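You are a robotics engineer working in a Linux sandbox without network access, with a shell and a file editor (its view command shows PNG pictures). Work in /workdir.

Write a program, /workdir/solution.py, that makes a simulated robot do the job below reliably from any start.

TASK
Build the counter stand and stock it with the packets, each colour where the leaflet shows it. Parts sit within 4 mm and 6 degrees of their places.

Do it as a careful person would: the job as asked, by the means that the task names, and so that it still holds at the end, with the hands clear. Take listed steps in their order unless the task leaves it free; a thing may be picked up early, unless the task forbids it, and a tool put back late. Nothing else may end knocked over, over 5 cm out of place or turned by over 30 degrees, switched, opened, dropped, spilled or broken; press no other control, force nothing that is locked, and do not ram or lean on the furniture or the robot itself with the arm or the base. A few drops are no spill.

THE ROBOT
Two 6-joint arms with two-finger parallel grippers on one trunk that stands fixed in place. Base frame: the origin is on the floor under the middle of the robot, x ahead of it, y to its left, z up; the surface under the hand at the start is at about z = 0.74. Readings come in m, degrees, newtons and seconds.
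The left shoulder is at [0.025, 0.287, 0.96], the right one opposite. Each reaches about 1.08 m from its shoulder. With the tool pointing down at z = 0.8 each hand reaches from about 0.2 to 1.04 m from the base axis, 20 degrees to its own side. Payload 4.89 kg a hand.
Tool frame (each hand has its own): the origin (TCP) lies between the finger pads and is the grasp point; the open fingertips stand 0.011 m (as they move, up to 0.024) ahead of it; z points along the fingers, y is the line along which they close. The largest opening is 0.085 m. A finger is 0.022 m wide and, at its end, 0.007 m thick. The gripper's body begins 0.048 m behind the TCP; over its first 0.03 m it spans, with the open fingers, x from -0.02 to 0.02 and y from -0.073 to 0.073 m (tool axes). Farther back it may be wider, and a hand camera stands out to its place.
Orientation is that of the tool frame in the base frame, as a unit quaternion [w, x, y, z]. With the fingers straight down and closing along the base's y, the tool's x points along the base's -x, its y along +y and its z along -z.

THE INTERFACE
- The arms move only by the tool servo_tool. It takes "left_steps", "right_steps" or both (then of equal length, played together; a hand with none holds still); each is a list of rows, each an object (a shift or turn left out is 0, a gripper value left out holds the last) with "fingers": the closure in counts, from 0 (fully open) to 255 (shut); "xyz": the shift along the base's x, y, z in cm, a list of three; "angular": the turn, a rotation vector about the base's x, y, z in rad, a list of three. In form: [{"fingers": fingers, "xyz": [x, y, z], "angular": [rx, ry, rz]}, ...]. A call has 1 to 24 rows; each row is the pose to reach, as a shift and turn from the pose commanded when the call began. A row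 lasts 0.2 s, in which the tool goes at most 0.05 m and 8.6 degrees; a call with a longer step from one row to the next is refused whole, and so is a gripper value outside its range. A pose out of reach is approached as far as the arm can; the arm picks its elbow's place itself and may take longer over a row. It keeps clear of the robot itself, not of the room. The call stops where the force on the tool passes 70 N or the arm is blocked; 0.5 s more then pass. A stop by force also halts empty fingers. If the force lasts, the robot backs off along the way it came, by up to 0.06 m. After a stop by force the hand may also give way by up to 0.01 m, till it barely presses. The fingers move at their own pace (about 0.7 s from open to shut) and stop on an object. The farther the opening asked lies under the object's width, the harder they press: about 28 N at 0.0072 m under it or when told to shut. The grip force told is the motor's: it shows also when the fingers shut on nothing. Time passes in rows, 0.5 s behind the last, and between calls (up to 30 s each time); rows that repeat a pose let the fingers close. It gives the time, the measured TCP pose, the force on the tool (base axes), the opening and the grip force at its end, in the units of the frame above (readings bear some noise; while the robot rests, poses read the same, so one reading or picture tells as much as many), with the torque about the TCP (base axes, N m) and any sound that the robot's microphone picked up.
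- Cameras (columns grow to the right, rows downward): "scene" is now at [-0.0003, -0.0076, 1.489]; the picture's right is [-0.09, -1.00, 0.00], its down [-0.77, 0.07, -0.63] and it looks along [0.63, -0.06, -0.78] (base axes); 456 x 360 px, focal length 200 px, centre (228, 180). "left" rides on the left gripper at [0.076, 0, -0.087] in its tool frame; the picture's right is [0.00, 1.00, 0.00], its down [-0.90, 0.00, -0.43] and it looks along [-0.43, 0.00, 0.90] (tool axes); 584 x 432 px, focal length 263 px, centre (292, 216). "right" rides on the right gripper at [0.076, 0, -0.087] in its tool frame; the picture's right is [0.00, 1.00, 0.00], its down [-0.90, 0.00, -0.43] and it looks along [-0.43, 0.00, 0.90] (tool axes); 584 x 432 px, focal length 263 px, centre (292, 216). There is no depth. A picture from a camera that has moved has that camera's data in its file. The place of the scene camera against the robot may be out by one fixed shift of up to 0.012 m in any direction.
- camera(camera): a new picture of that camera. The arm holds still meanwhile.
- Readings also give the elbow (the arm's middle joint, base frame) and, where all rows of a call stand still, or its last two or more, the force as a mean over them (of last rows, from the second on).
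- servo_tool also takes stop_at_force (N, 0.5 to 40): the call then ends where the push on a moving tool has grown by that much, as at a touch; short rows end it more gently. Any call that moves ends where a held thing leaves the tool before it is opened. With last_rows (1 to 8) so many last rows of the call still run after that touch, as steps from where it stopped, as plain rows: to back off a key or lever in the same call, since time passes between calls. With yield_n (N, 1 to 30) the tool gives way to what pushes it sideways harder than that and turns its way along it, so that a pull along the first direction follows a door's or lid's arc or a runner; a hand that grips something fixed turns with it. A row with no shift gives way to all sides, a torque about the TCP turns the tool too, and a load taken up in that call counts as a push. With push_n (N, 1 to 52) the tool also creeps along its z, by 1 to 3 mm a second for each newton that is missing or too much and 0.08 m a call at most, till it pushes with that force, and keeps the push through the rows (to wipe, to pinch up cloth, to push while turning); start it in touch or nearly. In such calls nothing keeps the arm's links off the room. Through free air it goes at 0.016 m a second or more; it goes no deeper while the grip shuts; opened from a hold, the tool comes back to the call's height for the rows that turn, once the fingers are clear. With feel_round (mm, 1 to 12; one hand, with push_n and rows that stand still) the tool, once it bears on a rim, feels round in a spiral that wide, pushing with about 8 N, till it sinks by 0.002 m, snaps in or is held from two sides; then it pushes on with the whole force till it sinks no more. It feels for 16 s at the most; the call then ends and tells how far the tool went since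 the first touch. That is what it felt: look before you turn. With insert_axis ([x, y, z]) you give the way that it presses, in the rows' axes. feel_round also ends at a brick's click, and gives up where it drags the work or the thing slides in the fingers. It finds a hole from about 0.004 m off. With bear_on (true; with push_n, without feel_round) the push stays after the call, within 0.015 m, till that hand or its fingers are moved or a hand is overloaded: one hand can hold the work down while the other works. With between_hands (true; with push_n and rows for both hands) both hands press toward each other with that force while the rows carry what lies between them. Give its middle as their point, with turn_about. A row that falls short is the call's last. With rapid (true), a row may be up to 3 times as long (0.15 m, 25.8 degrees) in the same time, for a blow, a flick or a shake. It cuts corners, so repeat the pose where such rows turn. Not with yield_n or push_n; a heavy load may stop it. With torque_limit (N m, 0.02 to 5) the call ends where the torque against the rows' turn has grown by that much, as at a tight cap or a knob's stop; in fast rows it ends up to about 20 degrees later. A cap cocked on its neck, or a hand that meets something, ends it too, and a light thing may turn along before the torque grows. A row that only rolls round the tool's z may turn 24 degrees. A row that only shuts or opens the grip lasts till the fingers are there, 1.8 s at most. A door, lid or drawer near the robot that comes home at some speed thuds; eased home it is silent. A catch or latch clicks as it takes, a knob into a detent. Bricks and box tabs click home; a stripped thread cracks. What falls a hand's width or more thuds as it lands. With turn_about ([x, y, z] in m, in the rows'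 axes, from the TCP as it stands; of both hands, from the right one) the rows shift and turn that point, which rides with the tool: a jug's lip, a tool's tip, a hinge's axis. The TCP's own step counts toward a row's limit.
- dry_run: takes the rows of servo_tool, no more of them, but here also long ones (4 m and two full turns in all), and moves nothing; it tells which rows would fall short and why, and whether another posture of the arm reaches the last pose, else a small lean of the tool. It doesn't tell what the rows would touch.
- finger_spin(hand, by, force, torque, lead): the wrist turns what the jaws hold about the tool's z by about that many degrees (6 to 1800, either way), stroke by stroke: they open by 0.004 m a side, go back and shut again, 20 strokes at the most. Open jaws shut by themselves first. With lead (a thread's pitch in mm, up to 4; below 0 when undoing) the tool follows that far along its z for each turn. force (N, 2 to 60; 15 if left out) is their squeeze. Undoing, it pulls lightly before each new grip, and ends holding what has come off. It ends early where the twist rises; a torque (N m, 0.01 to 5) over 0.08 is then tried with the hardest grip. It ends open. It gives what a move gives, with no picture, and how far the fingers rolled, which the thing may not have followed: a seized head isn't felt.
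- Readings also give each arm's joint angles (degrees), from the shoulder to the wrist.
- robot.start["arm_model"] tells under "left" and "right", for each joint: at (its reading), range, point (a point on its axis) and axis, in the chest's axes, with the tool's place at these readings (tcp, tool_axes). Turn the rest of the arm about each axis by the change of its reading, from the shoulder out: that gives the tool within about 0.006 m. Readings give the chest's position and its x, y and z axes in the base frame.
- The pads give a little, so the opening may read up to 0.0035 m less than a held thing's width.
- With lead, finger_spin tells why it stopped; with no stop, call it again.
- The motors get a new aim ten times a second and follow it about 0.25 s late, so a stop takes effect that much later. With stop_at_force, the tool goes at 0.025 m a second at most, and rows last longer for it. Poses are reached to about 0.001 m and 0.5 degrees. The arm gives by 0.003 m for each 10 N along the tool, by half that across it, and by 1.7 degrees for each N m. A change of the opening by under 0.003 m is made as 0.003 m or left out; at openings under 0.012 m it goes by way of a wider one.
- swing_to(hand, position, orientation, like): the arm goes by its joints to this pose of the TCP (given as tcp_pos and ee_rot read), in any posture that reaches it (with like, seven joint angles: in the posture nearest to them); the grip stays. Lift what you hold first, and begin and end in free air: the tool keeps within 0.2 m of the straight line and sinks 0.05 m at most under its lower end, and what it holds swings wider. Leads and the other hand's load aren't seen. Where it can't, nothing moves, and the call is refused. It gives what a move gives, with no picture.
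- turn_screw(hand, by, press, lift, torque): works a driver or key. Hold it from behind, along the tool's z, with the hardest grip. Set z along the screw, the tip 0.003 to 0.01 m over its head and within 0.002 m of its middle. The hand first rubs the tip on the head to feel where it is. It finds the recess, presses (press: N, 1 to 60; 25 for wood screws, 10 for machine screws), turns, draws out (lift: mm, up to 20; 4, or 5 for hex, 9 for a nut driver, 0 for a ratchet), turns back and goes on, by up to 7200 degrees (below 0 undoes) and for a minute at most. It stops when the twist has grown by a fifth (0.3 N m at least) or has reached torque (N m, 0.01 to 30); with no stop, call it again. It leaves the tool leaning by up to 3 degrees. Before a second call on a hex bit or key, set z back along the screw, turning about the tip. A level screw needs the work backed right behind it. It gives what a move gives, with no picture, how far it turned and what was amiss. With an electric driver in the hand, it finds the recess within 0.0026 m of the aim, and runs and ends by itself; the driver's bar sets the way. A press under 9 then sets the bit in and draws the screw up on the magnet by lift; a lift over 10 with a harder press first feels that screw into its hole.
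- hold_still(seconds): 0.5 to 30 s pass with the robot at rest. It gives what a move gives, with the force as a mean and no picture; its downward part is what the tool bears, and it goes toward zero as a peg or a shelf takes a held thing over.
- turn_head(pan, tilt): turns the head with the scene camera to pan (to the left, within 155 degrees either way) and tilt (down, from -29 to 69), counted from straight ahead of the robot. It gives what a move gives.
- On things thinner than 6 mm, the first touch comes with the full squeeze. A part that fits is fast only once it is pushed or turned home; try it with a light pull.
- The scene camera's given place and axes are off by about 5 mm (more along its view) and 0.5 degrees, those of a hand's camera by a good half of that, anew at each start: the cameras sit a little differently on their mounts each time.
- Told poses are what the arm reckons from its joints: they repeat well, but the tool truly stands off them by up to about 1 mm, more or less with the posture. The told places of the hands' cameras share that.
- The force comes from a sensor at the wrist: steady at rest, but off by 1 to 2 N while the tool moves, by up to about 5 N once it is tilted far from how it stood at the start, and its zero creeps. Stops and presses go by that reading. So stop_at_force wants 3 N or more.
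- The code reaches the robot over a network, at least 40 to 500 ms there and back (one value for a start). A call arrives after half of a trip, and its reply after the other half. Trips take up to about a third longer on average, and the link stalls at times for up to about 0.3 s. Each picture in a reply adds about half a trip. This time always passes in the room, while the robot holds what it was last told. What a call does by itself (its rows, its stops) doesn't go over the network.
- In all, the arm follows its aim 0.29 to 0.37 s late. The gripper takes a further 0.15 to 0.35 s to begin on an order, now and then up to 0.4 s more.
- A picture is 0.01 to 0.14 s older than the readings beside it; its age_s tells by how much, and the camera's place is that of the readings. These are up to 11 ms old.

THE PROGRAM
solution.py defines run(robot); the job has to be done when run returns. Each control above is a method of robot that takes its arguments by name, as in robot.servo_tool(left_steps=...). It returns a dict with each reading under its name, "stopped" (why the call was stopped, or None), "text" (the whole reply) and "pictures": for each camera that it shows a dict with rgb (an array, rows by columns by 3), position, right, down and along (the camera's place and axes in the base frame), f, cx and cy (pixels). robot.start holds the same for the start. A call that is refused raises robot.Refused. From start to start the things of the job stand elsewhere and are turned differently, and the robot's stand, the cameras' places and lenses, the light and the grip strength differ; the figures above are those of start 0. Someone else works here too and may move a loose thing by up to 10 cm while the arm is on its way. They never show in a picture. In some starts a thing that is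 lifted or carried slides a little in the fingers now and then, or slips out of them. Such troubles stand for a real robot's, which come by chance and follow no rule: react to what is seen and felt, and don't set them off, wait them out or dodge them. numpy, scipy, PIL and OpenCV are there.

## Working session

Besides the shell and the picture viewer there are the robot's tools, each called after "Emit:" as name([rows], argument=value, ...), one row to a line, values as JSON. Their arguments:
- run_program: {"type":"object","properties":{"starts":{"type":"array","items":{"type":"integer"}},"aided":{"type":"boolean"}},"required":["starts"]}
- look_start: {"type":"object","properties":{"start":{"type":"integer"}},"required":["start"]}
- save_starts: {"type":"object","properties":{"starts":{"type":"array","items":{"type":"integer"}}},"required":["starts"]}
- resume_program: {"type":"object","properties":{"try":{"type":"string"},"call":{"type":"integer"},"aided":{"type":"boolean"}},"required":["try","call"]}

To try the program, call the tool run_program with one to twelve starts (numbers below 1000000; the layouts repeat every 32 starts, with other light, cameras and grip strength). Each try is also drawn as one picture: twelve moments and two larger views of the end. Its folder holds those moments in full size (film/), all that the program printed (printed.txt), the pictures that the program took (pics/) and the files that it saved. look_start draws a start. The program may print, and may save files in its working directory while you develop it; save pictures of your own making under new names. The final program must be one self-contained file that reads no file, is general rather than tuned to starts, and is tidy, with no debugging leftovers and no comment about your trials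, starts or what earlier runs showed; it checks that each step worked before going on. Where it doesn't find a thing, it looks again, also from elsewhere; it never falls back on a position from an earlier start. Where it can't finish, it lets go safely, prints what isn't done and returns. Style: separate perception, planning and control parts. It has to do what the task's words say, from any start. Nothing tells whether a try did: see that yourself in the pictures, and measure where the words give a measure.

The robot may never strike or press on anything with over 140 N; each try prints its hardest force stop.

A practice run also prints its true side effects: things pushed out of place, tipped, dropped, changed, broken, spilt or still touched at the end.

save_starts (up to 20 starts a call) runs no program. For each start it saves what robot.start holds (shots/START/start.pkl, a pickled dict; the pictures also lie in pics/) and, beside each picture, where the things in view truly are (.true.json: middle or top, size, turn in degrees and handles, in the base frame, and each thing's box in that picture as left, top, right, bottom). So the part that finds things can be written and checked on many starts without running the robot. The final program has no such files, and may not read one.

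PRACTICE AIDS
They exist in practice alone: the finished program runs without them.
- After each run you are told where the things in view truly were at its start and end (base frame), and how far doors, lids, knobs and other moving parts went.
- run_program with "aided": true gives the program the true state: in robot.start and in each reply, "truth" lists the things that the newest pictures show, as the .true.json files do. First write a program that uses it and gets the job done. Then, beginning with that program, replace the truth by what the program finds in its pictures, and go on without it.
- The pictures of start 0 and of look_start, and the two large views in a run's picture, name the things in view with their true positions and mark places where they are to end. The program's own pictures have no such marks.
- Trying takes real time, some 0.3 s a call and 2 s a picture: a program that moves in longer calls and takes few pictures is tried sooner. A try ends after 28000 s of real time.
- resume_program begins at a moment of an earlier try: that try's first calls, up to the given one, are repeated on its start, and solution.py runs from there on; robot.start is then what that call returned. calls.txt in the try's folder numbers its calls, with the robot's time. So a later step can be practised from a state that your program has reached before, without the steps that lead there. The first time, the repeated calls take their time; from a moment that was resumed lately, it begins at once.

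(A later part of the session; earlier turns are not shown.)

```bash
cd /workdir/dev; cat p1_geometry.py p2_shapes.py; cat devlib.py
```

```text
"""Builds the counter stand and stocks it with the packets as the leaflet shows."""
from collections import Counter
from contextlib import suppress
from dataclasses import dataclass
from functools import cache
from itertools import chain, islice, product

import cv2
import numpy as np
from scipy.ndimage import map_coordinates, maximum_filter
from scipy.spatial.distance import cdist
from scipy.spatial.transform import Rotation

# =====================================================================================
# Geometry. Poses are 4 x 4 matrices, lengths are in m and angles in degrees.
# =====================================================================================

MM = 0.001
UP = np.array([0.0, 0.0, 1.0])
TABLE = 0.74


def shift(x=0.0, y=0.0, z=0.0):
    pose = np.eye(4)
    pose[:3, 3] = x, y, z
    return pose


def turn(axis, degrees):
    pose = np.eye(4)
    pose[:3, :3] = Rotation.from_euler(axis, degrees, degrees=True).as_matrix()
    return pose


def twist(vectors):
    """The pose of a shift and a rotation vector, six numbers in all; or a row of such poses."""
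    poses = np.tile(np.eye(4), (*vectors.shape[:-1], 1, 1))
    poses[..., :3, 3] = vectors[..., :3]
    poses[..., :3, :3] = Rotation.from_rotvec(vectors[..., 3:]).as_matrix()
    return poses


def untwist(pose):
    return np.r_[pose[:3, 3], Rotation.from_matrix(pose[:3, :3]).as_rotvec()]


def inverse(pose):
    result = np.eye(4)
    result[:3, :3] = pose[:3, :3].T
    result[:3, 3] = -pose[:3, :3].T @ pose[:3, 3]
    return result


def apply(pose, points):
    return np.asarray(points) @ pose[:3, :3].T + pose[:3, 3]


def upright(x, y, z, yaw=0.0):
    return shift(x, y, z) @ turn("z", yaw)


def moved(pose, x=0.0, y=0.0, z=0.0):
    """The pose shifted along the base's axes."""
    return shift(x, y, z) @ pose


def yaw_of(pose):
    return float(np.degrees(np.arctan2(pose[1, 0] - pose[0, 1], pose[0, 0] + pose[1, 1])))


def lean_of(pose):
    return float(np.degrees(np.arccos(np.clip(pose[2, 2], -1, 1))))


def wrap(degrees, period=360.0):
    return (degrees + period / 2) % period - period / 2


def gap(a, b):
    """How far two poses are apart: (distance, angle)."""
    between = untwist(inverse(a) @ b)
    return float(np.linalg.norm(between[:3])), float(np.degrees(np.linalg.norm(between[3:])))


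def unit(vectors):
    return vectors / np.maximum(np.linalg.norm(vectors, axis=-1, keepdims=True), 1e-12)


def dot(first, second):
    return (first * second).sum(-1)


DOWN = turn("y", 180)


# =====================================================================================
# The parts. Each frame has z up and, in the finished stand, x pointing to the back.
# =====================================================================================

def hues(colours):
    """ln(red / green) and ln(green / blue)."""
    r, g, b = np.moveaxis(np.log(np.maximum(colours, 0) + 6), -1, 0)
    return r - g, g - b


@dataclass(frozen=True)
class Tint:
    """A kind of colour: the ranges of both hues, its darkest level, and the level from which it bleaches."""
    red: tuple
    yellow: tuple
    darkest: float = 30
    bleached: float = 999

    def __call__(self, colours):
        """How well each colour fits, from 0 to 1."""
        share = np.clip((colours.max(-1) - self.darkest) / 15, 0, 1)
        for value, (low, high) in zip(hues(colours), (self.red, self.yellow)):
            share = share * np.clip(0.5 + np.minimum(value - low, high - value) / 0.05, 0, 1)
        return np.maximum(share, np.clip((colours.min(-1) - self.bleached) / 10, 0, 1))


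WOOD = Tint((-0.02, 0.45), (0.25, 0.9))
CREAM = Tint((0.0, 0.15), (0.085, 0.24), darkest=70, bleached=222)
CRIMSON = Tint((0.36, 1.3), (-0.36, 0.1))
PINK = Tint((0.42, 1.4), (-0.65, -0.17))
GREEN = Tint((-1.3, -0.3), (0.22, 0.9))
WHITE = Tint((-0.06, 0.09), (-0.05, 0.15), darkest=70, bleached=222)
TABLE_GREEN = Tint((-0.25, -0.1), (0.08, 0.24))
TABLE_HUES = np.array([-0.147, 0.145])

WOOD_LIGHT = np.array([1.0, 0.0, -0.5])
CREAM_LIGHT = np.array([0.15, 0.3, 0.55])


def block(x0, x1, y0, y1, z0, z1):
    """A box given in mm, as its lowest and highest corner in m."""
    return np.sort(np.array([[x0, y0, z0], [x1, y1, z1]], float), axis=0) * MM


def within(points, boxes, margin=0.0):
    if not len(boxes):
        return np.zeros(len(points), bool)
    spots = points[:, None, :]
    return ((spots > boxes[:, 0] - margin) & (spots < boxes[:, 1] + margin)).all(2).any(1)


def lattice(low, high, step):
    """Points that fill a box, corners included, at most a step apart."""
    counts = np.ceil((high - low) / step).astype(int) + 1
    return np.array(list(product(*(np.linspace(a, b, n) for a, b, n in zip(low, high, counts)))))


class Shape:
    """Boxes, holes and upright cylinders of one tint, with sample points along their edges.

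    With light, the upper face at each edge is brighter, in that mix of the colour channels,
    than what lies beside it. Without, only the outline counts. Boxes of film show no edges
    and hide nothing. The shape is the same after a turn of period degrees about z.
    """

    def __init__(self, name, tint=None, solids=(), holes=(), rods=(), rings=(), film=(), light=None, period=360):
        self.name, self.tint, self.light, self.period = name, tint, light, period
        self.solids = np.array(solids).reshape(-1, 2, 3)
        self.holes = np.array(holes).reshape(-1, 2, 3)
        self.rods = np.array(rods, float).reshape(-1, 5) * MM
        self.opaque = np.concatenate([self.solids, self._rod_boxes(0.7)])
        self.blocks = np.concatenate([self.solids, self._rod_boxes(0.9), np.reshape(film, (-1, 2, 3))])
        self.bounds = np.array([self.blocks[:, 0].min(0), self.blocks[:, 1].max(0)])
        self.middle = self.bounds.mean(0)
        if tint is not None:
            samples = self._creases() + [sample for ring in rings for sample in self._ring(*ring)]
            self.creases = np.array(samples).reshape(-1, 4, 3)
            self.skin = np.concatenate([lattice(*corners, 0.012) for corners in self.blocks])

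    def _rod_boxes(self, share):
        return np.reshape([[[x - share * r, y - share * r, z0], [x + share * r, y + share * r, z1]]
                           for x, y, r, z0, z1 in self.rods], (-1, 2, 3))

    def _filled(self, points):
        return within(points, self.solids) & ~within(points, self.holes)

    def _creases(self):
        """(point, tangent, face normal, face normal) along every outer edge of the boxes."""
        axes, samples = np.eye(3), {}
        signs = list(product((-1, 1), repeat=2))
        for corners, along in product(np.concatenate([self.solids, self.holes]), range(3)):
            a, b = [k for k in (2, 1, 0) if k != along]
            low, high = corners[:, along]
            count = round(2.5 * np.sqrt((high - low) / MM))
            for i, j in product((0, 1), repeat=2):
                points = np.zeros((count, 3))
                points[:, along] = low + (high - low) * (np.arange(count) + 2) / (count + 3)
                points[:, a], points[:, b] = corners[i, a], corners[j, b]
                filled = np.array([self._filled(points + 1e-4 * (s * axes[a] + t * axes[b]))
                                   for s, t in signs]).T
                for point, quadrants in zip(points, filled):
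                    if quadrants.sum() == 1:
                        s, t = signs[quadrants.argmax()]
                        key = (along, *np.round(point / 2e-4))
                        samples[key] = point, axes[along], -s * axes[a], -t * axes[b]
        return list(samples.values())

    @staticmethod
    def _ring(x, y, z, radius, outward):
        angles = np.linspace(0, 2 * np.pi, max(12, round(4 * radius)), endpoint=False)
        rays = np.c_[np.cos(angles), np.sin(angles), np.zeros(len(angles))]
        return [((np.array([x, y, z]) + radius * ray) * MM, np.cross(UP, ray), UP, outward * ray)
                for ray in rays]

    def edges(self, eye, up):
        """Points, tangents and outward directions of the edges that face the eye."""
        points, tangents, first, second = self.creases.transpose(1, 0, 2)
        sight = unit(eye - points)
        facing = (sight * first).sum(1), (sight * second).sum(1)
        both = (facing[0] > 0.03) & (facing[1] > 0.03)
        leads = np.where(both, first @ up > second @ up, facing[0] > facing[1])
        lit = (np.maximum(first @ up, second @ up) > 0.7) & (np.where(leads, *facing) > 0.2)
        keep = np.where(both, lit & (self.light is not None), np.maximum(*facing) > 0.12)
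        groups = [(points[keep], tangents[keep], np.where(leads[:, None], second, first)[keep])]
        for x, y, radius, z0, z1 in self.rods:
            heights = np.arange(z0 + 0.002, z1 - 0.001, 0.003)
            to_eye = np.array([eye[0] - x, eye[1] - y, 0.0])
            distance = np.linalg.norm(to_eye)
            near = radius / max(distance, radius)
            for side in (-1, 1) if near < 0.35 else ():
                ray = (near * to_eye + side * np.sqrt(1 - near ** 2) * np.cross(UP, to_eye)) / distance
                line = np.array([x, y, 0.0]) + radius * ray + heights[:, None] * UP
                groups.append((line, np.tile(UP, (len(line), 1)), np.tile(ray, (len(line), 1))))
        return [np.concatenate(column) for column in zip(*groups)]

    def edge_strength(self, points, colours):
        """How strongly each row of colours, taken half a pixel apart, steps off the shape."""
        steps = colours[:, :-2] - colours[:, 2:]
        if self.light is not None:
            return dot(steps, self.light(points).reshape(-1, 1, 3))
        share = np.pad(self.tint(colours), ((0, 0), (3, 3)), mode="edge")
        gate = share[:, :-8] * (1 if len(self.rods) else 1 - share[:, 8:])
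        return 0.7 * np.linalg.norm(steps, axis=2) * cv2.dilate(gate.astype(np.float32), np.ones((1, 5)))


class Packet(Shape):
    """A ring biscuit in clear film, with a round sticker that is brighter than the rest in that mix."""

    def __init__(self, colour, tint, mix):
        self.mix = np.array(mix)
        super().__init__(f"{colour} packet", tint, rings=[(0, 0, 17, 13, 1)], light=lambda _: self.mix, period=90,
                         film=[block(-30, 30, -29, 29, 6.5, 10.5), block(-15, 15, -15, 15, 0, 17)])


class PalePacket(Packet):
    """Its sticker may look lighter or darker than the biscuit, or the same; so the biscuit's outline counts too."""

    def edges(self, eye, up):
        _, tangents, _, rays = self.creases.transpose(1, 0, 2)
        hubs = 0.0108 * rays + 0.0085 * UP
        sight = unit(eye - hubs)
        outward = unit(rays * sight[:, 2:] - UP * dot(rays, sight)[:, None]) * np.sign(eye[2])
        outline = hubs + 0.0082 * outward, np.cross(sight, outward), outward
        return [np.concatenate(column) for column in zip(super().edges(eye, up), outline)]

    def edge_strength(self, points, colours):
        return 0.5 * np.linalg.norm(colours[:, :-2] - colours[:, 2:], axis=2)


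def pocket_row(x, bottom, floor, top):
    walls = block(x - 37, x + 37, -107, 107, bottom, top)
    return walls, [block(x - 33, x + 33, y - 33, y + 33, floor, top) for y in (-70, 0, 70)]


def base_shape():
    walls, pockets = pocket_row(-94, 12, 13, 24)
    slots = [block(-27.55, 73.55, y - 3.55, y + 3.55, 0, 12.6) for y in (-117, 117)]
    return Shape("base", WOOD, [block(-135, 135, -133, 133, 0, 12.6), walls], pockets + slots,
                 rods=[(119.6, y, 12, 13, 41.5) for y in (-85, 85)],
                 rings=[(119.6, y, 41.5, r, s) for y in (-85, 85) for r, s in ((12, 1), (6.6, -1))],
                 light=lambda p: np.where((p[:, 2:] > 0.014) & (p[:, :1] < 0), CREAM_LIGHT, WOOD_LIGHT))


def shelf_shape():
    walls, pockets = pocket_row(0, 0, 5, 15)
    ears = [block(-20, 20, 107 * s, 127 * s, 0, 12) for s in (-1, 1)]
    slots = [block(-10.8, 10.8, 113.2 * s, 120.8 * s, 0, 12) for s in (-1, 1)]
    return Shape("shelf", CREAM, [walls] + ears, pockets + slots,
                 light=lambda _: CREAM_LIGHT, period=180)


BASE, SHELF = base_shape(), shelf_shape()
SIDE = Shape("side", CRIMSON, [block(-50, 50, -3, 3, 0, 11), block(-76, 2, -3, 3, 11, 46),
                               block(2, 76, -3, 3, 11, 81), block(-49, -29, -3, 3, 46, 60),
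                               block(29, 49, -3, 3, 81, 95)])
POST = Shape("post", WOOD, rods=[(0, 0, 6, 0, 115), (0, 0, 4, 115, 132)], rings=[(0, 0, 132, 3, 1)], period=0)
HEADER = Shape("header", CRIMSON, [block(-7, 7, -110, 110, 0, 60)], period=180)
PACKETS = (Packet("green", GREEN, (-1, 1, 0)), PalePacket("white", WHITE, (0.3, 0.4, 0.3)),
           Packet("pink", PINK, (0.7, -0.7, 0)))


def resting(shape, axis, *angles):
    """The shape's poses after these turns, resting on z = 0 with its middle over the origin."""
    poses = [turn(axis, angle) @ shift(*-shape.middle) for angle in angles]
    return [moved(pose, z=-apply(pose, shape.skin)[:, 2].min()) for pose in poses]


def look_alikes(shape):
    """The turns about its middle after which the shape is easily mistaken for itself."""
    turns = {BASE: [turn("z", angle) for angle in (90, 180, 270)]}
    turns |= dict.fromkeys((SHELF, POST, HEADER), [turn("x", 180)])
    return [shift(*shape.middle) @ turned @ shift(*-shape.middle) for turned in turns.get(shape, ())]


RESTS = {shape: resting(shape, "x", 0) for shape in (SHELF, *PACKETS)} | {
    SIDE: resting(SIDE, "x", 90, -90), POST: resting(POST, "x", 90),
    HEADER: resting(HEADER, "y", 0, 90, -90) + resting(HEADER, "x", 90, -90)}


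def tray_shape(x, y):
    rims = [block(s * x, s * (x - 6), -y, y, 0, 14) for s in (-1, 1)]
    rims += [block(-x, x, s * y, s * (y - 6), 0, 14) for s in (-1, 1)]
    return Shape("tray", solids=[block(-x, x, -y, y, 0, 3.5)] + rims)


TRAY_FLOOR = TABLE + 0.0037
PARTS_TRAY, PACKET_TRAY = tray_shape(154, 162), tray_shape(158, 134)
HOLDERS = {SIDE: Shape("rack", solids=[block(-57, 57, 4 * s, 10 * s, 0, 11) for s in (-1, 1)]),
           POST: Shape("holder", solids=[block(-13, 13, -13, 13, 0, 22)]),
           HEADER: Shape("holder", solids=[block(8 * s, 17 * s, -118, 118, 0, 10) for s in (-1, 1)])}
LEAFLET = Shape("leaflet", solids=[block(0, 120, -220, 220, 0, 305)])
UNKNOWN = Shape("things not yet seen", solids=[block(0, 800, 0, 1200, 0, 145), block(640, 800, 0, 600, 0, 280)])
ROOM = Shape("room", solids=[block(-30, 830, -30, 2200, -200, 0), block(790, 1000, -200, 2200, 0, 1200),
                             block(-400, 1000, -200, 10, 0, 1200)])
TRUNK = Shape("trunk", solids=[block(-300, 180, -600, 600, 0, 820), block(-20, 140, -500, 500, 820, 1030)])


@dataclass(frozen=True, eq=False)
class Place:
    """Where a part belongs on the base, how far it is slid down into its seat, and onto which parts."""
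    name: str
    shape: Shape
    pose: np.ndarray
    depth: float
    supports: tuple = ()

    def seats(self):
        """The part's poses on the base that all come to the same."""
        return [self.pose @ turn("z", angle) for angle in range(0, 360, self.shape.period or 30)]

    def seat_like(self, pose):
        return min(self.seats(), key=lambda seat: gap(seat, pose)[1])

    def holds(self, pose):
        """Whether a thing with this pose on the base is in the place."""
        offset = inverse(self.seat_like(pose)) @ pose
        if self.shape in PACKETS:
            return (np.abs(offset[:3, 3]) < (0.0055, 0.0055, 0.003)).all()
        straight = lean_of(offset) < 4 if self.shape is POST else gap(offset, np.eye(4))[1] < 3
        return straight and np.linalg.norm(offset[:3, 3]) < 0.0035


SIDES = tuple(Place(f"{name} side", SIDE, shift(0.023, y, 0.0016), 0.011)
              for name, y in (("right", -0.117), ("left", 0.117)))
SHELVES = tuple(Place(f"{name} shelf", SHELF, shift(x, 0, z), 0.014, SIDES)
                for name, x, z in (("lower", -0.016, 0.0476), ("upper", 0.062, 0.0826)))
POSTS = tuple(Place(f"{name} post", POST, shift(0.1196, y, 0.0126), 0.029)
              for name, y in (("right", -0.085), ("left", 0.085)))
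SIGN = Place("header", HEADER, shift(0.1196, 0, 0.1276), 0.018, POSTS)
ASSEMBLY = (*SIDES, *SHELVES, *POSTS, SIGN)


def pockets(rows):
    """The places of the packets, from the right, given their shapes in rows from the front and from the left."""
    levels = (("front", -0.094, 0.0126, 0.0114), ("middle", -0.016, 0.0526, 0.01), ("back", 0.062, 0.0876, 0.01))
    return [Place(f"{row[index].name} at the {level} {column}", row[index], shift(x, y, z), depth)
            for index, column, y in ((2, "right", -0.07), (1, "centre", 0), (0, "left", 0.07))
            for (level, x, z, depth), row in zip(levels, rows)]
import pickle,glob,sys,os,json,time
_src=''.join(open(f).read() for f in sorted(glob.glob('/workdir/dev/p[0-9]_*.py')))
open('/tmp/allsrc.py','w').write(_src)
exec(compile(_src,'/tmp/allsrc.py','exec'))
np.set_printoptions(precision=2,suppress=True,linewidth=170)
M0=shift(0.0763,0,-0.0866); M0[:3,:3]=Rotation.from_matrix([[0,-0.90264,-0.4304],[1,0,0],[0,-0.4304,0.90264]]).as_matrix()
def mmdeg(T):
    v=untwist(T); return np.r_[v[:3]*1000,np.degrees(v[3:])]
def oldview(f,cam):
    d=pickle.load(open(f,'rb')); v=View(cam,d); return View(cam,d,v.told@inverse(MOUNT),0.0852)
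def draw(view,bodies,sc=2.0,rot=True,crop=None,mask=True):
    im=np.clip(view.image,0,255).astype(np.uint8)[:,:,::-1].copy()
    if mask:
        c,_=cv2.findContours(view.free,cv2.RETR_LIST,cv2.CHAIN_APPROX_NONE); cv2.drawContours(im,c,-1,(255,120,0),1)
    im=cv2.resize(im,None,fx=sc,fy=sc,interpolation=cv2.INTER_CUBIC)
    for b in bodies:
        if b.shape.tint is None: continue
        m=match_edges(b,view,bodies,2)
        if m is None: continue
        e,_=edge_errors(m,b,view); px=view.project(apply(b.pose_with(view.tools),m.points))
        for p,ee,w in zip(px,e,m.weights):
            cv2.circle(im,tuple(np.round(((p+0.5)*sc-0.5)*16).astype(int)),12,(0,255,0) if abs(ee)<1.2 and w>.15 else (255,0,255),-1,cv2.LINE_AA,4)
    if crop is not None:
        c=((view.project(np.array(crop[0]))+.5)*sc).astype(int); h=int(crop[1]*sc)
        im=cv2.copyMakeBorder(im,h,h,h,h,0)[max(c[1],0):max(c[1],0)+2*h,max(c[0],0):max(c[0],0)+2*h]
    return np.ascontiguousarray(im[::-1,::-1]) if rot else im
def sheet(ims,out='/workdir/dev/a.png',c=None):
    n=len(ims); c=c or (1 if n==1 else (2 if n<=4 else 3 if n<=9 else 4))
    h=max(i.shape[0] for i in ims); w=max(i.shape[1] for i in ims)
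    M=np.zeros((h*((n+c-1)//c),w*c,3),np.uint8)
    for i,im in enumerate(ims): M[i//c*h:i//c*h+im.shape[0],i%c*w:i%c*w+im.shape[1]]=im
    cv2.imwrite(out,M)
def ortho(view,T,x0,x1,y0,y1,sc=4,grid=10):
    """picture rectified on the plane z=0 of T, mm; right=+x, up=+y"""
    xs=np.arange(x0,x1,1/sc); ys=np.arange(y1,y0,-1/sc); X,Y=np.meshgrid(xs,ys)
    P=np.stack([X,Y,0*X],-1)*MM
    im=np.clip(view.sample(view.project(apply(T,P))),0,255).astype(np.uint8)[:,:,::-1].copy()
    for x in range(int(np.ceil(x0/grid))*grid,int(x1),grid):
        u=int((x-x0)*sc); cv2.line(im,(u,0),(u,8),(0,255,255),1)
        if x%(2*grid)==0: cv2.putText(im,str(x),(u-10,20),0,0.35,(0,255,255))
        for y in range(int(np.ceil(y0/grid))*grid,int(y1),grid): cv2.circle(im,(u,int((y1-y)*sc)),1,(255,255,0),-1)
    for y in range(int(np.ceil(y0/grid))*grid,int(y1),grid):
        if y%(2*grid)==0: cv2.putText(im,str(y),(2,int((y1-y)*sc)+4),0,0.35,(0,255,255))
    return im
def edge_report(body,views,others=(),sways=None,reach=3,minn=8):
    """3D offset of each straight model edge"""
    acc={}
    for v in views:
        m=match_edges(body,v,list(others)+[body],reach)
        if m is None: continue
        e,J=edge_errors(m,body,v); jb=J[body]
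        cr=body.shape.creases
        for p,ee,j,w in zip(m.points,e,jb,m.weights):
            if w<.3: continue
            d=np.abs(cr[:,0]-p).sum(1) if len(cr) else np.array([1]); k=d.argmin()
            if d[k]>1e-7: continue
            t=cr[k,1]; ax=np.abs(t).argmax()
            if np.abs(t[ax])<0.99999: continue
            o=[i for i in range(3) if i!=ax]
            acc.setdefault(('xyz'[o[0]],round(p[o[0]]*1000,1),'xyz'[o[1]],round(p[o[1]]*1000,1)),[]).append((j[o[0]]*MM,j[o[1]]*MM,-ee))
    for k in sorted(acc):
        A=np.array(acc[k])
        if len(A)<minn: continue
        w=np.ones(len(A))
        for it in range(6):
            N=A[:,:2].T@(A[:,:2]*w[:,None])+np.eye(2)*0.3; s=np.linalg.solve(N,A[:,:2].T@(A[:,2]*w)); w=1/(1+((A[:,:2]@s-A[:,2])/.5)**2)
        sd=np.sqrt(np.diag(np.linalg.inv(N)))*.5
        print('%s=%6.1f -> %7.2f (%.2f)  %s=%6.1f -> %7.2f (%.2f) n=%d'%(k[0],k[1],k[1]+s[0],sd[0],k[2],k[3],k[3]+s[1],sd[1],len(A)))
def loadviews(run,idx=None,cams=None):
    d=glob.glob('/workdir/runs/%03d_*'%run)[0] if isinstance(run,int) else (run if '/' in run else '/workdir/runs/%s_start%s'%tuple(run.split(':')))
    cams=cams or {'left':Camera('left'),'right':Camera('right')}; out={}
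    for f in sorted(glob.glob(d+'/v[0-9][0-9][0-9]_*.pkl')):
        i=int(os.path.basename(f)[1:4])
        if idx is not None and i not in idx: continue
        q=pickle.load(open(f,'rb')); v=View(cams[q['name']],q['p'],q.get('tools') or {q['name']:q['tool']},q['opening'],q.get('other',())); v.truth=q['truth']; v.number=i; v.raw=q['p']['rgb']; v.error=q['error']; v.q=q; out[i]=v
        cams[q['name']].error=q['error']
    return out,cams
def bodies_at(v):
    out=[]
    for d in v.q['bodies']:
        sh=d['shape'][0]; sh=globals()[sh] if isinstance(sh,str) else {p.name:p for p in PACKETS}.get(d.get('colour')) or Shape('x',solids=sh)
        b=Body(sh,d['pose'],out[0] if d['parent'] else None,d['holder']); b.place=d['place']; b.colour=d.get('colour'); out.append(b)
    return out
def raw(v,sc=1.0,rot=True):
    im=cv2.resize(v.raw[:,:,::-1].copy(),None,fx=sc,fy=sc,interpolation=cv2.INTER_CUBIC if sc>1 else cv2.INTER_AREA)
    im=np.ascontiguousarray(im[::-1,::-1]) if rot else im
    cv2.putText(im,str(v.number),(3,14),0,.5,(0,255,255)); return im
def truth_bodies(things):
    out={k:[] for k in ('base','side','shelf','post','header','packet')}
    for t in {(t['name'],tuple(t['centre'])):t for t in things}.values():
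        n=t['name']; c=t['centre']; z=t.get('foot_top_z',[0.744])[0]
        if n=='stand base': out.setdefault('base',[]).append(Body(BASE,upright(c[0],c[1],0.74,t['yaw']+90)))
        if n=='stepped side': out.setdefault('side',[]).append(Body(SIDE,upright(c[0],c[1],z,t['yaw']+90)))
        if n=='pocket shelf': out.setdefault('shelf',[]).append(Body(SHELF,upright(c[0],c[1],z,t['yaw']+90)))
        if n=='sign post': out.setdefault('post',[]).append(Body(POST,upright(c[0],c[1],z,0)))
        if n=='header sign': out.setdefault('header',[]).append(Body(HEADER,upright(c[0],c[1],z,t['yaw']+90)))
        if n=='shop packet': out.setdefault('packet',[]).append(t)
    return out
def start_truth(s):
    return [t for c in ('scene','left','right') for t in json.load(open(f'/workdir/shots/{s%32}/pics/000_{c}.true.json'))['things']]
class FakeRobot:
    def __init__(s,n): s.start=pickle.load(open(f'/workdir/shots/{n%32}/start.pkl','rb'))
def world_at(run,i):
    """scene and crew as they were at view i"""
    V,cams=loadviews(run,[i]); v=V[i]; B=bodies_at(v)
    scene=Scene(); crew=Crew(FakeRobot(int(run.split(':')[1])),scene); scene.corner=v.q['corner']; scene.base=B[0]
    byname={p.name:p for p in ASSEMBLY}
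    for b in B[1:]:
        if b.shape.tint is None:
            scene.fixtures.append(b)
            if b.shape is LEAFLET: scene.leaflet=b
            if b.shape is PACKET_TRAY: scene.packet_tray=b
        elif b.place:
            pl=byname.get(b.place) or next(p for p in pockets([[b.shape]*3]*3) if p.name==b.place)
            scene.mounted[pl]=b
        else: scene.loose.append(b)
    for h in crew.hands:
        T=v.q['tools'][h.name]; x,y,z,w=Rotation.from_matrix(T[:3,:3]).as_quat()
        h.readings[h.name+'_tcp_pos']=T[:3,3].tolist(); h.readings[h.name+'_ee_rot']=[w,x,y,z]; h.aim=T
        h.load=next((b for b in scene.loose if b.holder==h.name),None)
    return scene,crew,v
def desc(m):
    t=m.grasp.tool; return '%s h%.0f t%.0f c%.0f'%('L' if m.arm.shoulder[1]>0 else 'R',yaw_of(t@DOWN),lean_of(t@DOWN),m.grasp.cost)
def xyzy(T): return '(%.1f %.1f %.1f yaw %.1f lean %.1f)'%(*(T[:3,3]*1000),yaw_of(T if T[2,2]>-0.01 else T@DOWN),lean_of(T if T[2,2]>-0.01 else T@DOWN))
def why(space_bodies,spheres):
    r=sorted((round(Space([b],{}).clearance(spheres)*1000,1),b.shape.name) for b in space_bodies); return r[:3]
def show(*specs,sc=1.0,c=None,dr=True):
    ims=[]
    for run,idx in specs:
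        V,_=loadviews(run,idx)
        for i in idx:
            im=draw(V[i],bodies_at(V[i]),sc,mask=False) if dr else raw(V[i],sc)
            cv2.putText(im,'%s %d'%(run,i),(3,14),0,.5,(0,255,255)); ims.append(im)
    sheet(ims,c=c)
```

```bash
cd /workdir/dev; cat p3_fit.py p4_packets.py
```

```text
# =====================================================================================
# The gripper's outline, in the tool frame.
# =====================================================================================

def tip_of(opening):
    """How far the fingertips stand ahead of the TCP at this opening."""
    return float(np.interp(opening, [0, 0.02, 0.04, 0.06, 0.085], [0.024, 0.0235, 0.0215, 0.018, 0.011]))


def gripper_hulls(opening):
    """Corners of convex pieces that cover what a hand's camera sees of its own gripper."""
    half, tip = opening / 2, tip_of(opening)
    hulls = [list(product((-0.02, 0.02), (-0.024, 0.024), (-0.07, -0.048)))]
    for side in (-1, 1):
        def corners(depth, across, along):
            return list(product((-depth, depth), side * np.array(across), along))
        end = corners(0.011, (half, half + 0.007), [tip])
        back = corners(0.011, (half, half + 0.013), [tip - 0.007])
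        root = corners(0.011, (half, half + 0.013), [tip - 0.036])
        joint = corners(0.014, (half + 0.002, half + 0.032), (tip - 0.046, tip - 0.052))
        links = (corners(0.019, (half, half + 0.012), [tip - 0.052]) + corners(0.019, (0.006, 0.02), [-0.076])
                 + corners(0.016, [0.064 + 0.12 * opening], [-0.06 - 0.33 * opening]))
        hulls += [end + back + root, root + joint, joint + links]
    return [np.array(corners) for corners in hulls]


@cache
def gripper_spheres(opening):
    """Rows of x, y, z and radius that fill the gripper and its camera."""
    half, tip = opening / 2 / MM, tip_of(opening) / MM
    knuckle, crank = np.array([half + 22, tip - 53]), np.array([56 + 0.12 * half, -63 - 0.52 * half])
    finger = [(x, half + 3.5, tip - 3.5, 3.5) for x in (-7.8, 0, 7.8)]
    finger += [(x, half + 6.5, tip - back, 6.5) for x in (-5, 5) for back in (13, 23, 33)]
    finger += [(x, *spot) for x in (-5, 5) for spot in ((half + 9, tip - 46, 9), (*knuckle, 12))]
    finger += [(0, *(knuckle + share * (crank - knuckle)), 17) for share in (0.5, 1)]
    finger += [(x, half / 2 + 10, tip / 2 - 62, 10) for x in (-10, 10)] + [(0, 12, -68, 20), (0, 22, -90, 24)]
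    body = [(0, 0, z, 41) for z in (-130, -170, -210)]
    body += [(85, 0, -98, 24), (55, 0, -114, 12), (-43, 0, -96, 22), (-43, 0, -110, 22)]
    return np.concatenate([finger, np.array(finger) * [1, -1, 1, 1], body]) * MM


# =====================================================================================
# Perception, first part: pictures, and fitting the parts' edges to them.
# =====================================================================================

MOUNT = shift(0.0763, 0, -0.0866) @ turn("y", -25.49) @ turn("z", 90)


class Camera:
    """A camera, how it truly sits against the place that the robot tells, and its colour cast."""

    def __init__(self, name):
        self.name, self.error, self.gain = name, np.eye(4), None

    def balanced(self, image):
        """The image without the cast, which the first picture of the green table top tells."""
        if self.gain is None:
            both = np.stack(hues(image), -1)[image.max(-1) > 60]
            green = both[(both[:, 1] - both[:, 0] > 0.2) & (np.abs(both - TABLE_HUES).max(1) < 0.13)]
            if len(green) < 0.04 * image[..., 0].size:
                return image
            red, yellow = TABLE_HUES - np.median(green, axis=0)
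            self.gain = np.exp([red, 0, -yellow]).astype(np.float32)
        return image * self.gain


class View:
    """One picture. From a hand, it comes with both tools' poses, its own opening and the other arm."""

    def __init__(self, camera, picture, tools=None, opening=None, other_arm=()):
        self.camera, self.tools = camera, dict(tools or {})
        self.told = shift(*picture["position"])
        axes = np.array([picture["right"], picture["down"], picture["along"]]).T
        self.told[:3, :3] = Rotation.from_matrix(axes).as_matrix()
        self.focal, self.centre = picture["f"], np.array([picture["cx"], picture["cy"]]) - 0.5
        self.image = camera.balanced(cv2.GaussianBlur(picture["rgb"].astype(np.float32), (0, 0), 0.6))
        self.free = np.ones(self.image.shape[:2], np.uint8)
        self._tinted = {}
        if tools:
            tool = self.told @ inverse(MOUNT)
            tool[:3, 3] = tools[camera.name][:3, 3]
            self.tools[camera.name], self.told = tool, tool @ MOUNT
            self._mask_robot(tool, opening, other_arm)

    @property
    def pose(self):
        return self.told @ self.camera.error

    def pixels(self, local):
        return self.focal * local[..., :2] / np.maximum(local[..., 2:], 1e-3) + self.centre

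    def project(self, points):
        return self.pixels(apply(inverse(self.pose), points))

    def sample(self, pixels):
        grid = np.asarray(pixels, np.float32)
        return cv2.remap(self.image, grid[..., 0], grid[..., 1], cv2.INTER_LINEAR)

    def tinted(self, tint):
        if tint not in self._tinted:
            self._tinted[tint] = tint(self.image).astype(np.float32)
        return self._tinted[tint]

    def flattened(self, image, frame, cells, step, free=None):
        """The image laid on a grid in the frame's x-y plane (rows along x), and where it shows."""
        plane = (inverse(self.pose) @ frame)[:3][:, [1, 0, 3]] * [step, step, 1]
        lens = np.array([[self.focal, 0, self.centre[0]], [0, self.focal, self.centre[1]], [0, 0, 1]])
        flat, shown = (cv2.warpPerspective(picture, lens @ plane, (int(cells[1]), int(cells[0])),
                                           flags=cv2.INTER_LINEAR | cv2.WARP_INVERSE_MAP)
                       for picture in (image, self.free if free is None else free))
        depth = np.add.outer(plane[2, 1] * np.arange(cells[0]), plane[2, 0] * np.arange(cells[1]))
        return flat, (shown > 0) & (depth + plane[2, 2] > 0.03)

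    def shows(self, pixels):
        columns, rows = np.round(np.clip(pixels, -9, 9999)).astype(int).T
        height, width = self.free.shape
        inside = (columns > 3) & (columns < width - 4) & (rows > 3) & (rows < height - 4)
        return inside & (self.free[rows.clip(0, height - 1), columns.clip(0, width - 1)] > 0)

    def free_of(self, bodies):
        """The pixels that show neither the robot nor these bodies."""
        free = self.free.copy()
        for body in bodies:
            for corners in body.shape.blocks:
                self._blank(free, apply(body.pose_with(self.tools), lattice(*corners, 0.07)))
        return free

    def _blank(self, mask, points):
        local = apply(inverse(self.pose), points)
        pixels = self.pixels(local[local[:, 2] > 0])
        if len(pixels) > 2:
            cv2.fillConvexPoly(mask, cv2.convexHull(np.round(pixels.clip(-3e4, 3e4)).astype(np.int32)), 0)

    def _mask_robot(self, tool, opening, other_arm):
        for corners in gripper_hulls(opening):
            self._blank(self.free, apply(tool, corners))
        for *centre, radius in other_arm:
            local = apply(inverse(self.pose), centre)
            if local[2] > 0.4 * np.linalg.norm(local):
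                size = self.focal * radius * np.linalg.norm(local) / local[2] ** 2
                cv2.circle(self.free, self.pixels(local).round().astype(int).tolist(), round(size), 0, -1)
        self.free = cv2.erode(self.free, np.ones((7, 7), np.uint8))


@dataclass(eq=False)
class Body:
    """A thing and its pose: in the robot's frame, on another body, or in the named hand's tool frame.

    Of a lost one, the pose is the last one known.
    """
    shape: Shape
    pose: np.ndarray
    parent: "Body" = None
    holder: str = None
    lost: bool = False
    seen: int = 0
    matched: float = 0.0

    def pose_with(self, tools):
        if self.holder is not None:
            return tools[self.holder] @ self.pose
        return self.pose if self.parent is None else self.parent.pose @ self.pose

    @property
    def merit(self):
        """How much the last fit spoke for the pose."""
        return self.seen * (self.matched - 0.4)

    @property
    def lying(self):
        """The pose in the robot's frame, of a body that isn't held."""
        return self.pose_with({})

    @property
    def centre(self):
        return apply(self.lying, self.shape.middle)

    def free(self, tools=None):
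        """Takes the body off its parent or out of its hand, where it is."""
        self.pose, self.parent, self.holder = self.pose_with(tools), None, None


def hidden(points, eye, bodies, tools):
    """Which points the bodies hide from the eye."""
    result = np.zeros(len(points), bool)
    for body in bodies if len(points) else ():
        to_body = inverse(body.pose_with(tools))
        start = apply(to_body, points)
        way = apply(to_body, eye) - start
        way = np.where(np.abs(way) < 1e-9, 1e-9, way)[:, None, :]
        low = (body.shape.opaque[:, 0] + 1e-4 - start[:, None, :]) / way
        high = (body.shape.opaque[:, 1] - 1e-4 - start[:, None, :]) / way
        enter, leave = np.minimum(low, high).max(2), np.maximum(low, high).min(2)
        result |= ((leave > enter) & (leave > 0.002) & (enter < 1)).any(1)
    return result


@dataclass
class EdgeMatch:
    points: np.ndarray
    normals: np.ndarray
    targets: np.ndarray
    weights: np.ndarray


def visible_edges(body, view, others):
    """The body's edge samples in view: points, their pixels and the outward image normals.

    An outline doesn't show against a body of the same colour behind it.
    """
    pose = body.pose_with(view.tools)
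    to_camera = inverse(view.pose) @ pose
    points, tangents, outward = body.shape.edges(inverse(to_camera)[:3, 3], pose[2, :3])
    local = apply(to_camera, points)
    pixels = view.pixels(local)
    along = view.pixels(apply(to_camera, points + MM * tangents)) - pixels
    away = view.pixels(apply(to_camera, points + MM * outward)) - pixels
    normals = unit(along[:, ::-1] * [1, -1])
    normals *= np.sign((normals * away).sum(1))[:, None]
    keep = (local[:, 2] > 0.03) & view.shows(pixels)
    keep &= np.linalg.norm(along, axis=1) > 0.25 * MM * view.focal / np.maximum(local[:, 2], 0.03)
    bodies = [body] + [other for other in others if other is not body]
    keep[keep] = ~hidden(apply(pose, points[keep]), view.pose[:3, 3], bodies, view.tools)
    if body.shape.tint is CRIMSON:
        alike, spots = [other for other in bodies[1:] if other.shape.tint is CRIMSON], apply(pose, points[keep])
        keep[keep] = ~hidden(spots, 2 * spots - view.pose[:3, 3], alike, view.tools)
    return points[keep], pixels[keep], normals[keep]


def match_edges(body, view, others, reach):
    """Looks across each edge sample, up to reach pixels, for the edge in the picture."""
    points, pixels, normals = visible_edges(body, view, others)
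    if not len(points):
        return None
    offsets = np.arange(-reach - 1.5, reach + 1.51, 0.5)
    colours = view.sample(pixels[:, None, :] + offsets[None, :, None] * normals[:, None, :])
    fall = body.shape.edge_strength(points, colours)
    before, here, after = fall[:, :-2], fall[:, 1:-1], fall[:, 2:]
    places = offsets[2:-2]
    merit = np.where((here >= before) & (here > after), here, 0) / (1 + (places / reach) ** 2)
    best = merit.argmax(1)
    rows = np.arange(len(points))
    a, b, c = before[rows, best], here[rows, best], after[rows, best]
    place = places[best] + 0.25 * (c - a) / np.maximum(2 * b - a - c, 1e-3)
    strength = np.where(merit[rows, best] > 0, b, 0)
    weights = np.clip((strength - 2.5) / 8.0, 0, 1)
    return EdgeMatch(points, normals, pixels + np.clip(place, -reach, reach)[:, None] * normals, weights)


def edge_errors(match, body, view):
    """Pixel errors across the edges, and how twists of the body, its parent and the camera change them."""
    to_camera = inverse(view.pose) @ body.pose_with(view.tools)
    local = apply(to_camera, match.points)
    errors = ((view.pixels(local) - match.targets) * match.normals).sum(1)
    depth = np.maximum(local[:, 2:], 0.01)
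    slope = view.focal / depth * np.c_[match.normals, -(match.normals * local[:, :2]).sum(1) / depth[:, 0]]
    own = slope @ to_camera[:3, :3]
    above = own @ body.pose[:3, :3].T
    return errors, {body: np.c_[own, np.cross(match.points, own)],
                    body.parent: np.c_[above, np.cross(apply(body.pose, match.points), above)],
                    view.camera: -np.c_[slope, np.cross(local, slope)]}


def sigmas(x=0.0, y=0.0, z=0.0, roll=0.0, pitch=0.0, yaw=0.0):
    """How far (mm, degrees) a pose may be from its guess, along and about its own axes."""
    return np.r_[np.array([x, y, z]) * MM, np.radians([roll, pitch, yaw])]


ROUGH = sigmas(2.5, 2.5, 2.5, 0.4, 0.4, 0.4)
STEADY = sigmas(0.4, 0.4, 0.4, 0.08, 0.08, 0.08)


def fit(freedoms, views, others=(), reaches=(7, 5, 3, 2, 2), cameras=(), sway=STEADY, anchor=None):
    """Fits the poses of bodies, and the errors of cameras, to the edges in the views.

    freedoms maps each body to its sigmas; sway is how far the told pose of each view but the
    anchor may be out. Each body is left with the count of its samples in view and the share
    of them that met an edge.
    """
    bodies = list(freedoms)
    everything = bodies + [other for other in others if other not in freedoms]
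    column = {thing: slice(6 * i, 6 * i + 6) for i, thing in enumerate(bodies + list(cameras) + list(views))}
    prior = np.concatenate([freedoms[body] for body in bodies] + [sigmas(3, 3, 3, 0.5, 0.5, 0.5)] * len(cameras)
                           + [sway * (view is not anchor) for view in views])
    stiffness = 1 / np.maximum(prior, 1e-8) ** 2
    start = {body: body.pose for body in bodies} | {camera: camera.error for camera in cameras}
    told = {view: view.told for view in views}
    state = np.zeros(len(prior))
    for reach in reaches:
        matches = [(body, view, match_edges(body, view, everything, reach)) for view in views for body in bodies]
        for _ in range(3):
            normal, slope = np.diag(stiffness), stiffness * state
            tally = {body: np.zeros(2) for body in bodies}
            for body, view, match in (entry for entry in matches if entry[2] is not None):
                errors, changes = edge_errors(match, body, view)
                changes[view] = changes[view.camera]
                things = [thing for thing in changes if thing in column]
                places = np.r_[tuple(column[thing] for thing in things)]
                rows = np.hstack([changes[thing] for thing in things])
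                weights = match.weights / (1 + (errors / (0.25 * reach)) ** 2)
                normal[np.ix_(places, places)] += rows.T @ (rows * weights[:, None])
                slope[places] += rows.T @ (errors * weights)
                tally[body] += len(errors), ((np.abs(errors) < 1.2) & (match.weights > 0.15)).sum()
            state = state - np.linalg.solve(normal, slope)
            for body in bodies:
                body.pose = start[body] @ twist(state[column[body]])
            for camera in cameras:
                camera.error = start[camera] @ twist(state[column[camera]])
            for view in views:
                view.told = told[view] @ twist(state[column[view]])
    for view in views:
        view.told = told[view]
    for body in bodies:
        body.seen, body.matched = int(tally[body][0]), tally[body][1] / max(tally[body][0], 1)


def fit_widely(body, play, views, others, **options):
    """Fits one body; if much of it meets no edge, again from scattered guesses, and keeps the best."""
    def outcome(pose):
        body.pose = pose
        fit({body: play}, views, others, **options)
        return body.merit, body.pose, body.seen, body.matched

    start, draw = body.pose, np.random.default_rng(0)
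    best = outcome(start)
    if body.seen > 20 and body.matched < 0.7:
        rival = max((outcome(start @ twist(2 * play * draw.normal(size=6))) for _ in range(30)), key=lambda m: m[0])
        if rival[0] > best[0] + 0.12 * best[2]:
            best = rival
    _, body.pose, body.seen, body.matched = best


def play_in_grip(body):
    """The sigmas of a held body: it may slide along the pads and turn about the closing axis."""
    closing = np.abs(body.pose[1, :3]) > 0.7
    slide = np.where(closing, 0.6, (5, 5, 1) if body.shape in (POST, *PACKETS) else 5)
    return sigmas(*slide, *np.where(closing, 5, 0.6) * (body.shape not in PACKETS))


def play_at_rest(body):
    """The sigmas of a body that has been measured where it lies: it may be a little off sideways."""
    vertical = np.abs(body.pose[2, :3]) > 0.7
    return sigmas(*np.where(vertical, 0.1, 2), *np.where(vertical, 1, 0.2) * (body.shape not in PACKETS))


def play_in_seat(body):
    """The sigmas of a body that has just been let go in its place."""
    if body.shape in PACKETS:
        return sigmas(3, 3, 3)
    return sigmas(1, 1, 1.5, 1, 1, 1 if body.shape.period else 0)


# =====================================================================================
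# Perception, third part: the packets and the leaflet.
# =====================================================================================

STICKER_HEIGHT, FILM_HEIGHT = 0.017, 0.0085


def band_mean(image, inner, outer, quarter=None):
    """At each cell, the mean over a ring around it, or over a quarter of that; radii are in cells."""
    span = np.arange(-int(outer), int(outer) + 1)
    places = span[:, None] + 1j * span[None, :]
    kernel = (np.abs(places) >= inner) & (np.abs(places) <= outer)
    if quarter is not None:
        kernel &= np.abs(np.angle(places * 1j ** quarter)) <= np.pi / 4
    return cv2.filter2D(image.astype(np.float32), -1, (kernel / kernel.sum()).astype(np.float32))


def sticker_likeness(shape, views, masks, frame, cells):
    """For a level grid, how much the views show the shape's sticker there, from 0 to 1."""
    total, count = 0, 0
    for view, mask in zip(views, masks):
        flat, shown = view.flattened(view.image, frame, cells, CELL, mask)
        mix = flat @ shape.mix
        beside = np.sort([band_mean(mix, 7.5, 11, quarter) for quarter in range(4)], axis=0)[2:].mean(0)
        contrast = np.maximum(band_mean(mix, 0, 5.5) - beside, 0)
        contrast = contrast / np.hypot(contrast, 25)
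        whole = band_mean(shown, 0, 8) > 0.97
        total = total + whole * contrast * band_mean(shape.tint(flat), 0, 5.5) ** 2
        count = count + whole
    return total / np.maximum(count, 1)


def find_packets(shape, views, floors, area, known=(), covers=()):
    """The likely packets of the shape, other than the known ones, at one of these heights; the best first."""
    masks = [view.free_of(covers) for view in views]
    corner = area[0] - 0.025
    cells = np.ceil((area[1] + 0.025 - corner) / CELL).astype(int)
    likeness = np.array([sticker_likeness(shape, views, masks, shift(*corner, floor + STICKER_HEIGHT), cells)
                         for floor in floors])
    likeness *= np.pad(np.ones(cells - 20), 10)
    peaks = np.argwhere((likeness == maximum_filter(likeness, 25)) & (likeness > 0.25))
    found = []
    for peak in sorted(peaks, key=lambda cell: -likeness[tuple(cell)]):
        body = Body(shape, shift(*(corner + CELL * peak[1:]), floors[peak[0]]))
        if all(np.linalg.norm(body.centre - other.centre) > 0.028 for other in (*known, *found)):
            found.append(body)
    return found


def fit_packet(body, views):
    """Fits a packet as lying level, unless a tilt suits the views clearly better."""
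    tilted = Body(body.shape, body.pose)
    for one, play in ((body, sigmas(2, 2, 2)), (tilted, sigmas(3, 3, 3, 15, 15))):
        fit_widely(one, play, views, (), reaches=(5, 4, 3, 2))
    if lean_of(tilted.pose) > 10 and tilted.matched > body.matched + 0.05:
        body.pose, body.matched = tilted.pose, tilted.matched


def blurred(image, sigma):
    return cv2.GaussianBlur(image, (0, 0), sigma)


def on_straight_edges(image):
    """Where the image changes much more one way than the other."""
    down, across = np.gradient(blurred(image, 0.5))
    a, b, c = (blurred(square, 6) for square in (down * down, down * across, across * across))
    return np.hypot(a - c, 2 * b) > 0.66 * (a + c)


def film_yaw(body, views):
    """How far the packet's clear film is turned against the body's pose, within a quarter turn.

    Creases and glints roughen the picture inside the film's square; outside, it is smooth but for rims.
    """
    step, half = 0.0005, 110
    frame = body.lying @ shift(-half * step, -half * step, FILM_HEIGHT)
    span = (np.arange(2 * half + 1) - half) * step
    places = span[:, None] + 1j * span[None, :]
    yaws = np.arange(-45, 45)
    scores = np.zeros(len(yaws))
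    for view in views:
        grey, shown = view.flattened(np.log(view.image.mean(2) + 20), frame, places.shape, step)
        detail = blurred(grey, 1.2) - blurred(grey, 2.4)
        shown &= (np.abs(places) > 0.024) & ~on_straight_edges(detail)
        if shown.mean() < 0.1:
            continue
        rough = np.abs(detail[shown])
        rough = np.minimum(rough / max(np.median(rough), 1e-6), 4)
        for index, yaw in enumerate(yaws):
            turned = places[shown] * np.exp(-1j * np.radians(yaw))
            out = np.maximum(np.abs(turned.real), np.abs(turned.imag)) - 0.030
            weights = np.tanh(-out / MM) * np.exp(-(out / 0.006) ** 2)
            scores[index] += weights @ (rough - 1.5) / np.abs(weights).sum()
    return float(yaws[scores.argmax()])


LEAFLET_FACE = turn("y", -90) @ turn("z", -90)
PANEL_PITCH = np.array([0.0232, 0.0266])


def read_panel(view, leaflet):
    """The packet shapes that the leaflet's view from above shows, in rows from the front, or None.

    That view is the one place where a lattice of three by three spots holds three of each colour.
    """
    step = 0.001
    flat, shown = view.flattened(view.image, leaflet.pose @ LEAFLET_FACE @ shift(0, -0.02), (270, 200), step)
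    redness = hues(flat)[0]
    spots = (band_mean(redness, 0, 3) - 0.5 * band_mean(redness, 7, 9)) * (band_mean(shown, 0, 9) > 0.97)
    best, rows = 0.15, None
    for scale in np.arange(0.88, 1.13, 0.03):
        offsets = np.round(np.array(list(product((-1, 0, 1), repeat=2)))[:, ::-1] * PANEL_PITCH * scale / step)
        nine = np.stack([np.roll(spots, -offset.astype(int), (0, 1))[32:-32, 32:-32] for offset in offsets], -1)
        ranked = np.sort(nine, axis=-1)
        margins = np.minimum(ranked[..., 3] - ranked[..., 2], ranked[..., 6] - ranked[..., 5])
        if margins.max() > best:
            best, values = margins.max(), nine.reshape(-1, 9)[margins.argmax()]
            rows = [[PACKETS[rank // 3] for rank in row] for row in values.argsort().argsort().reshape(3, 3)]
    return rows
```

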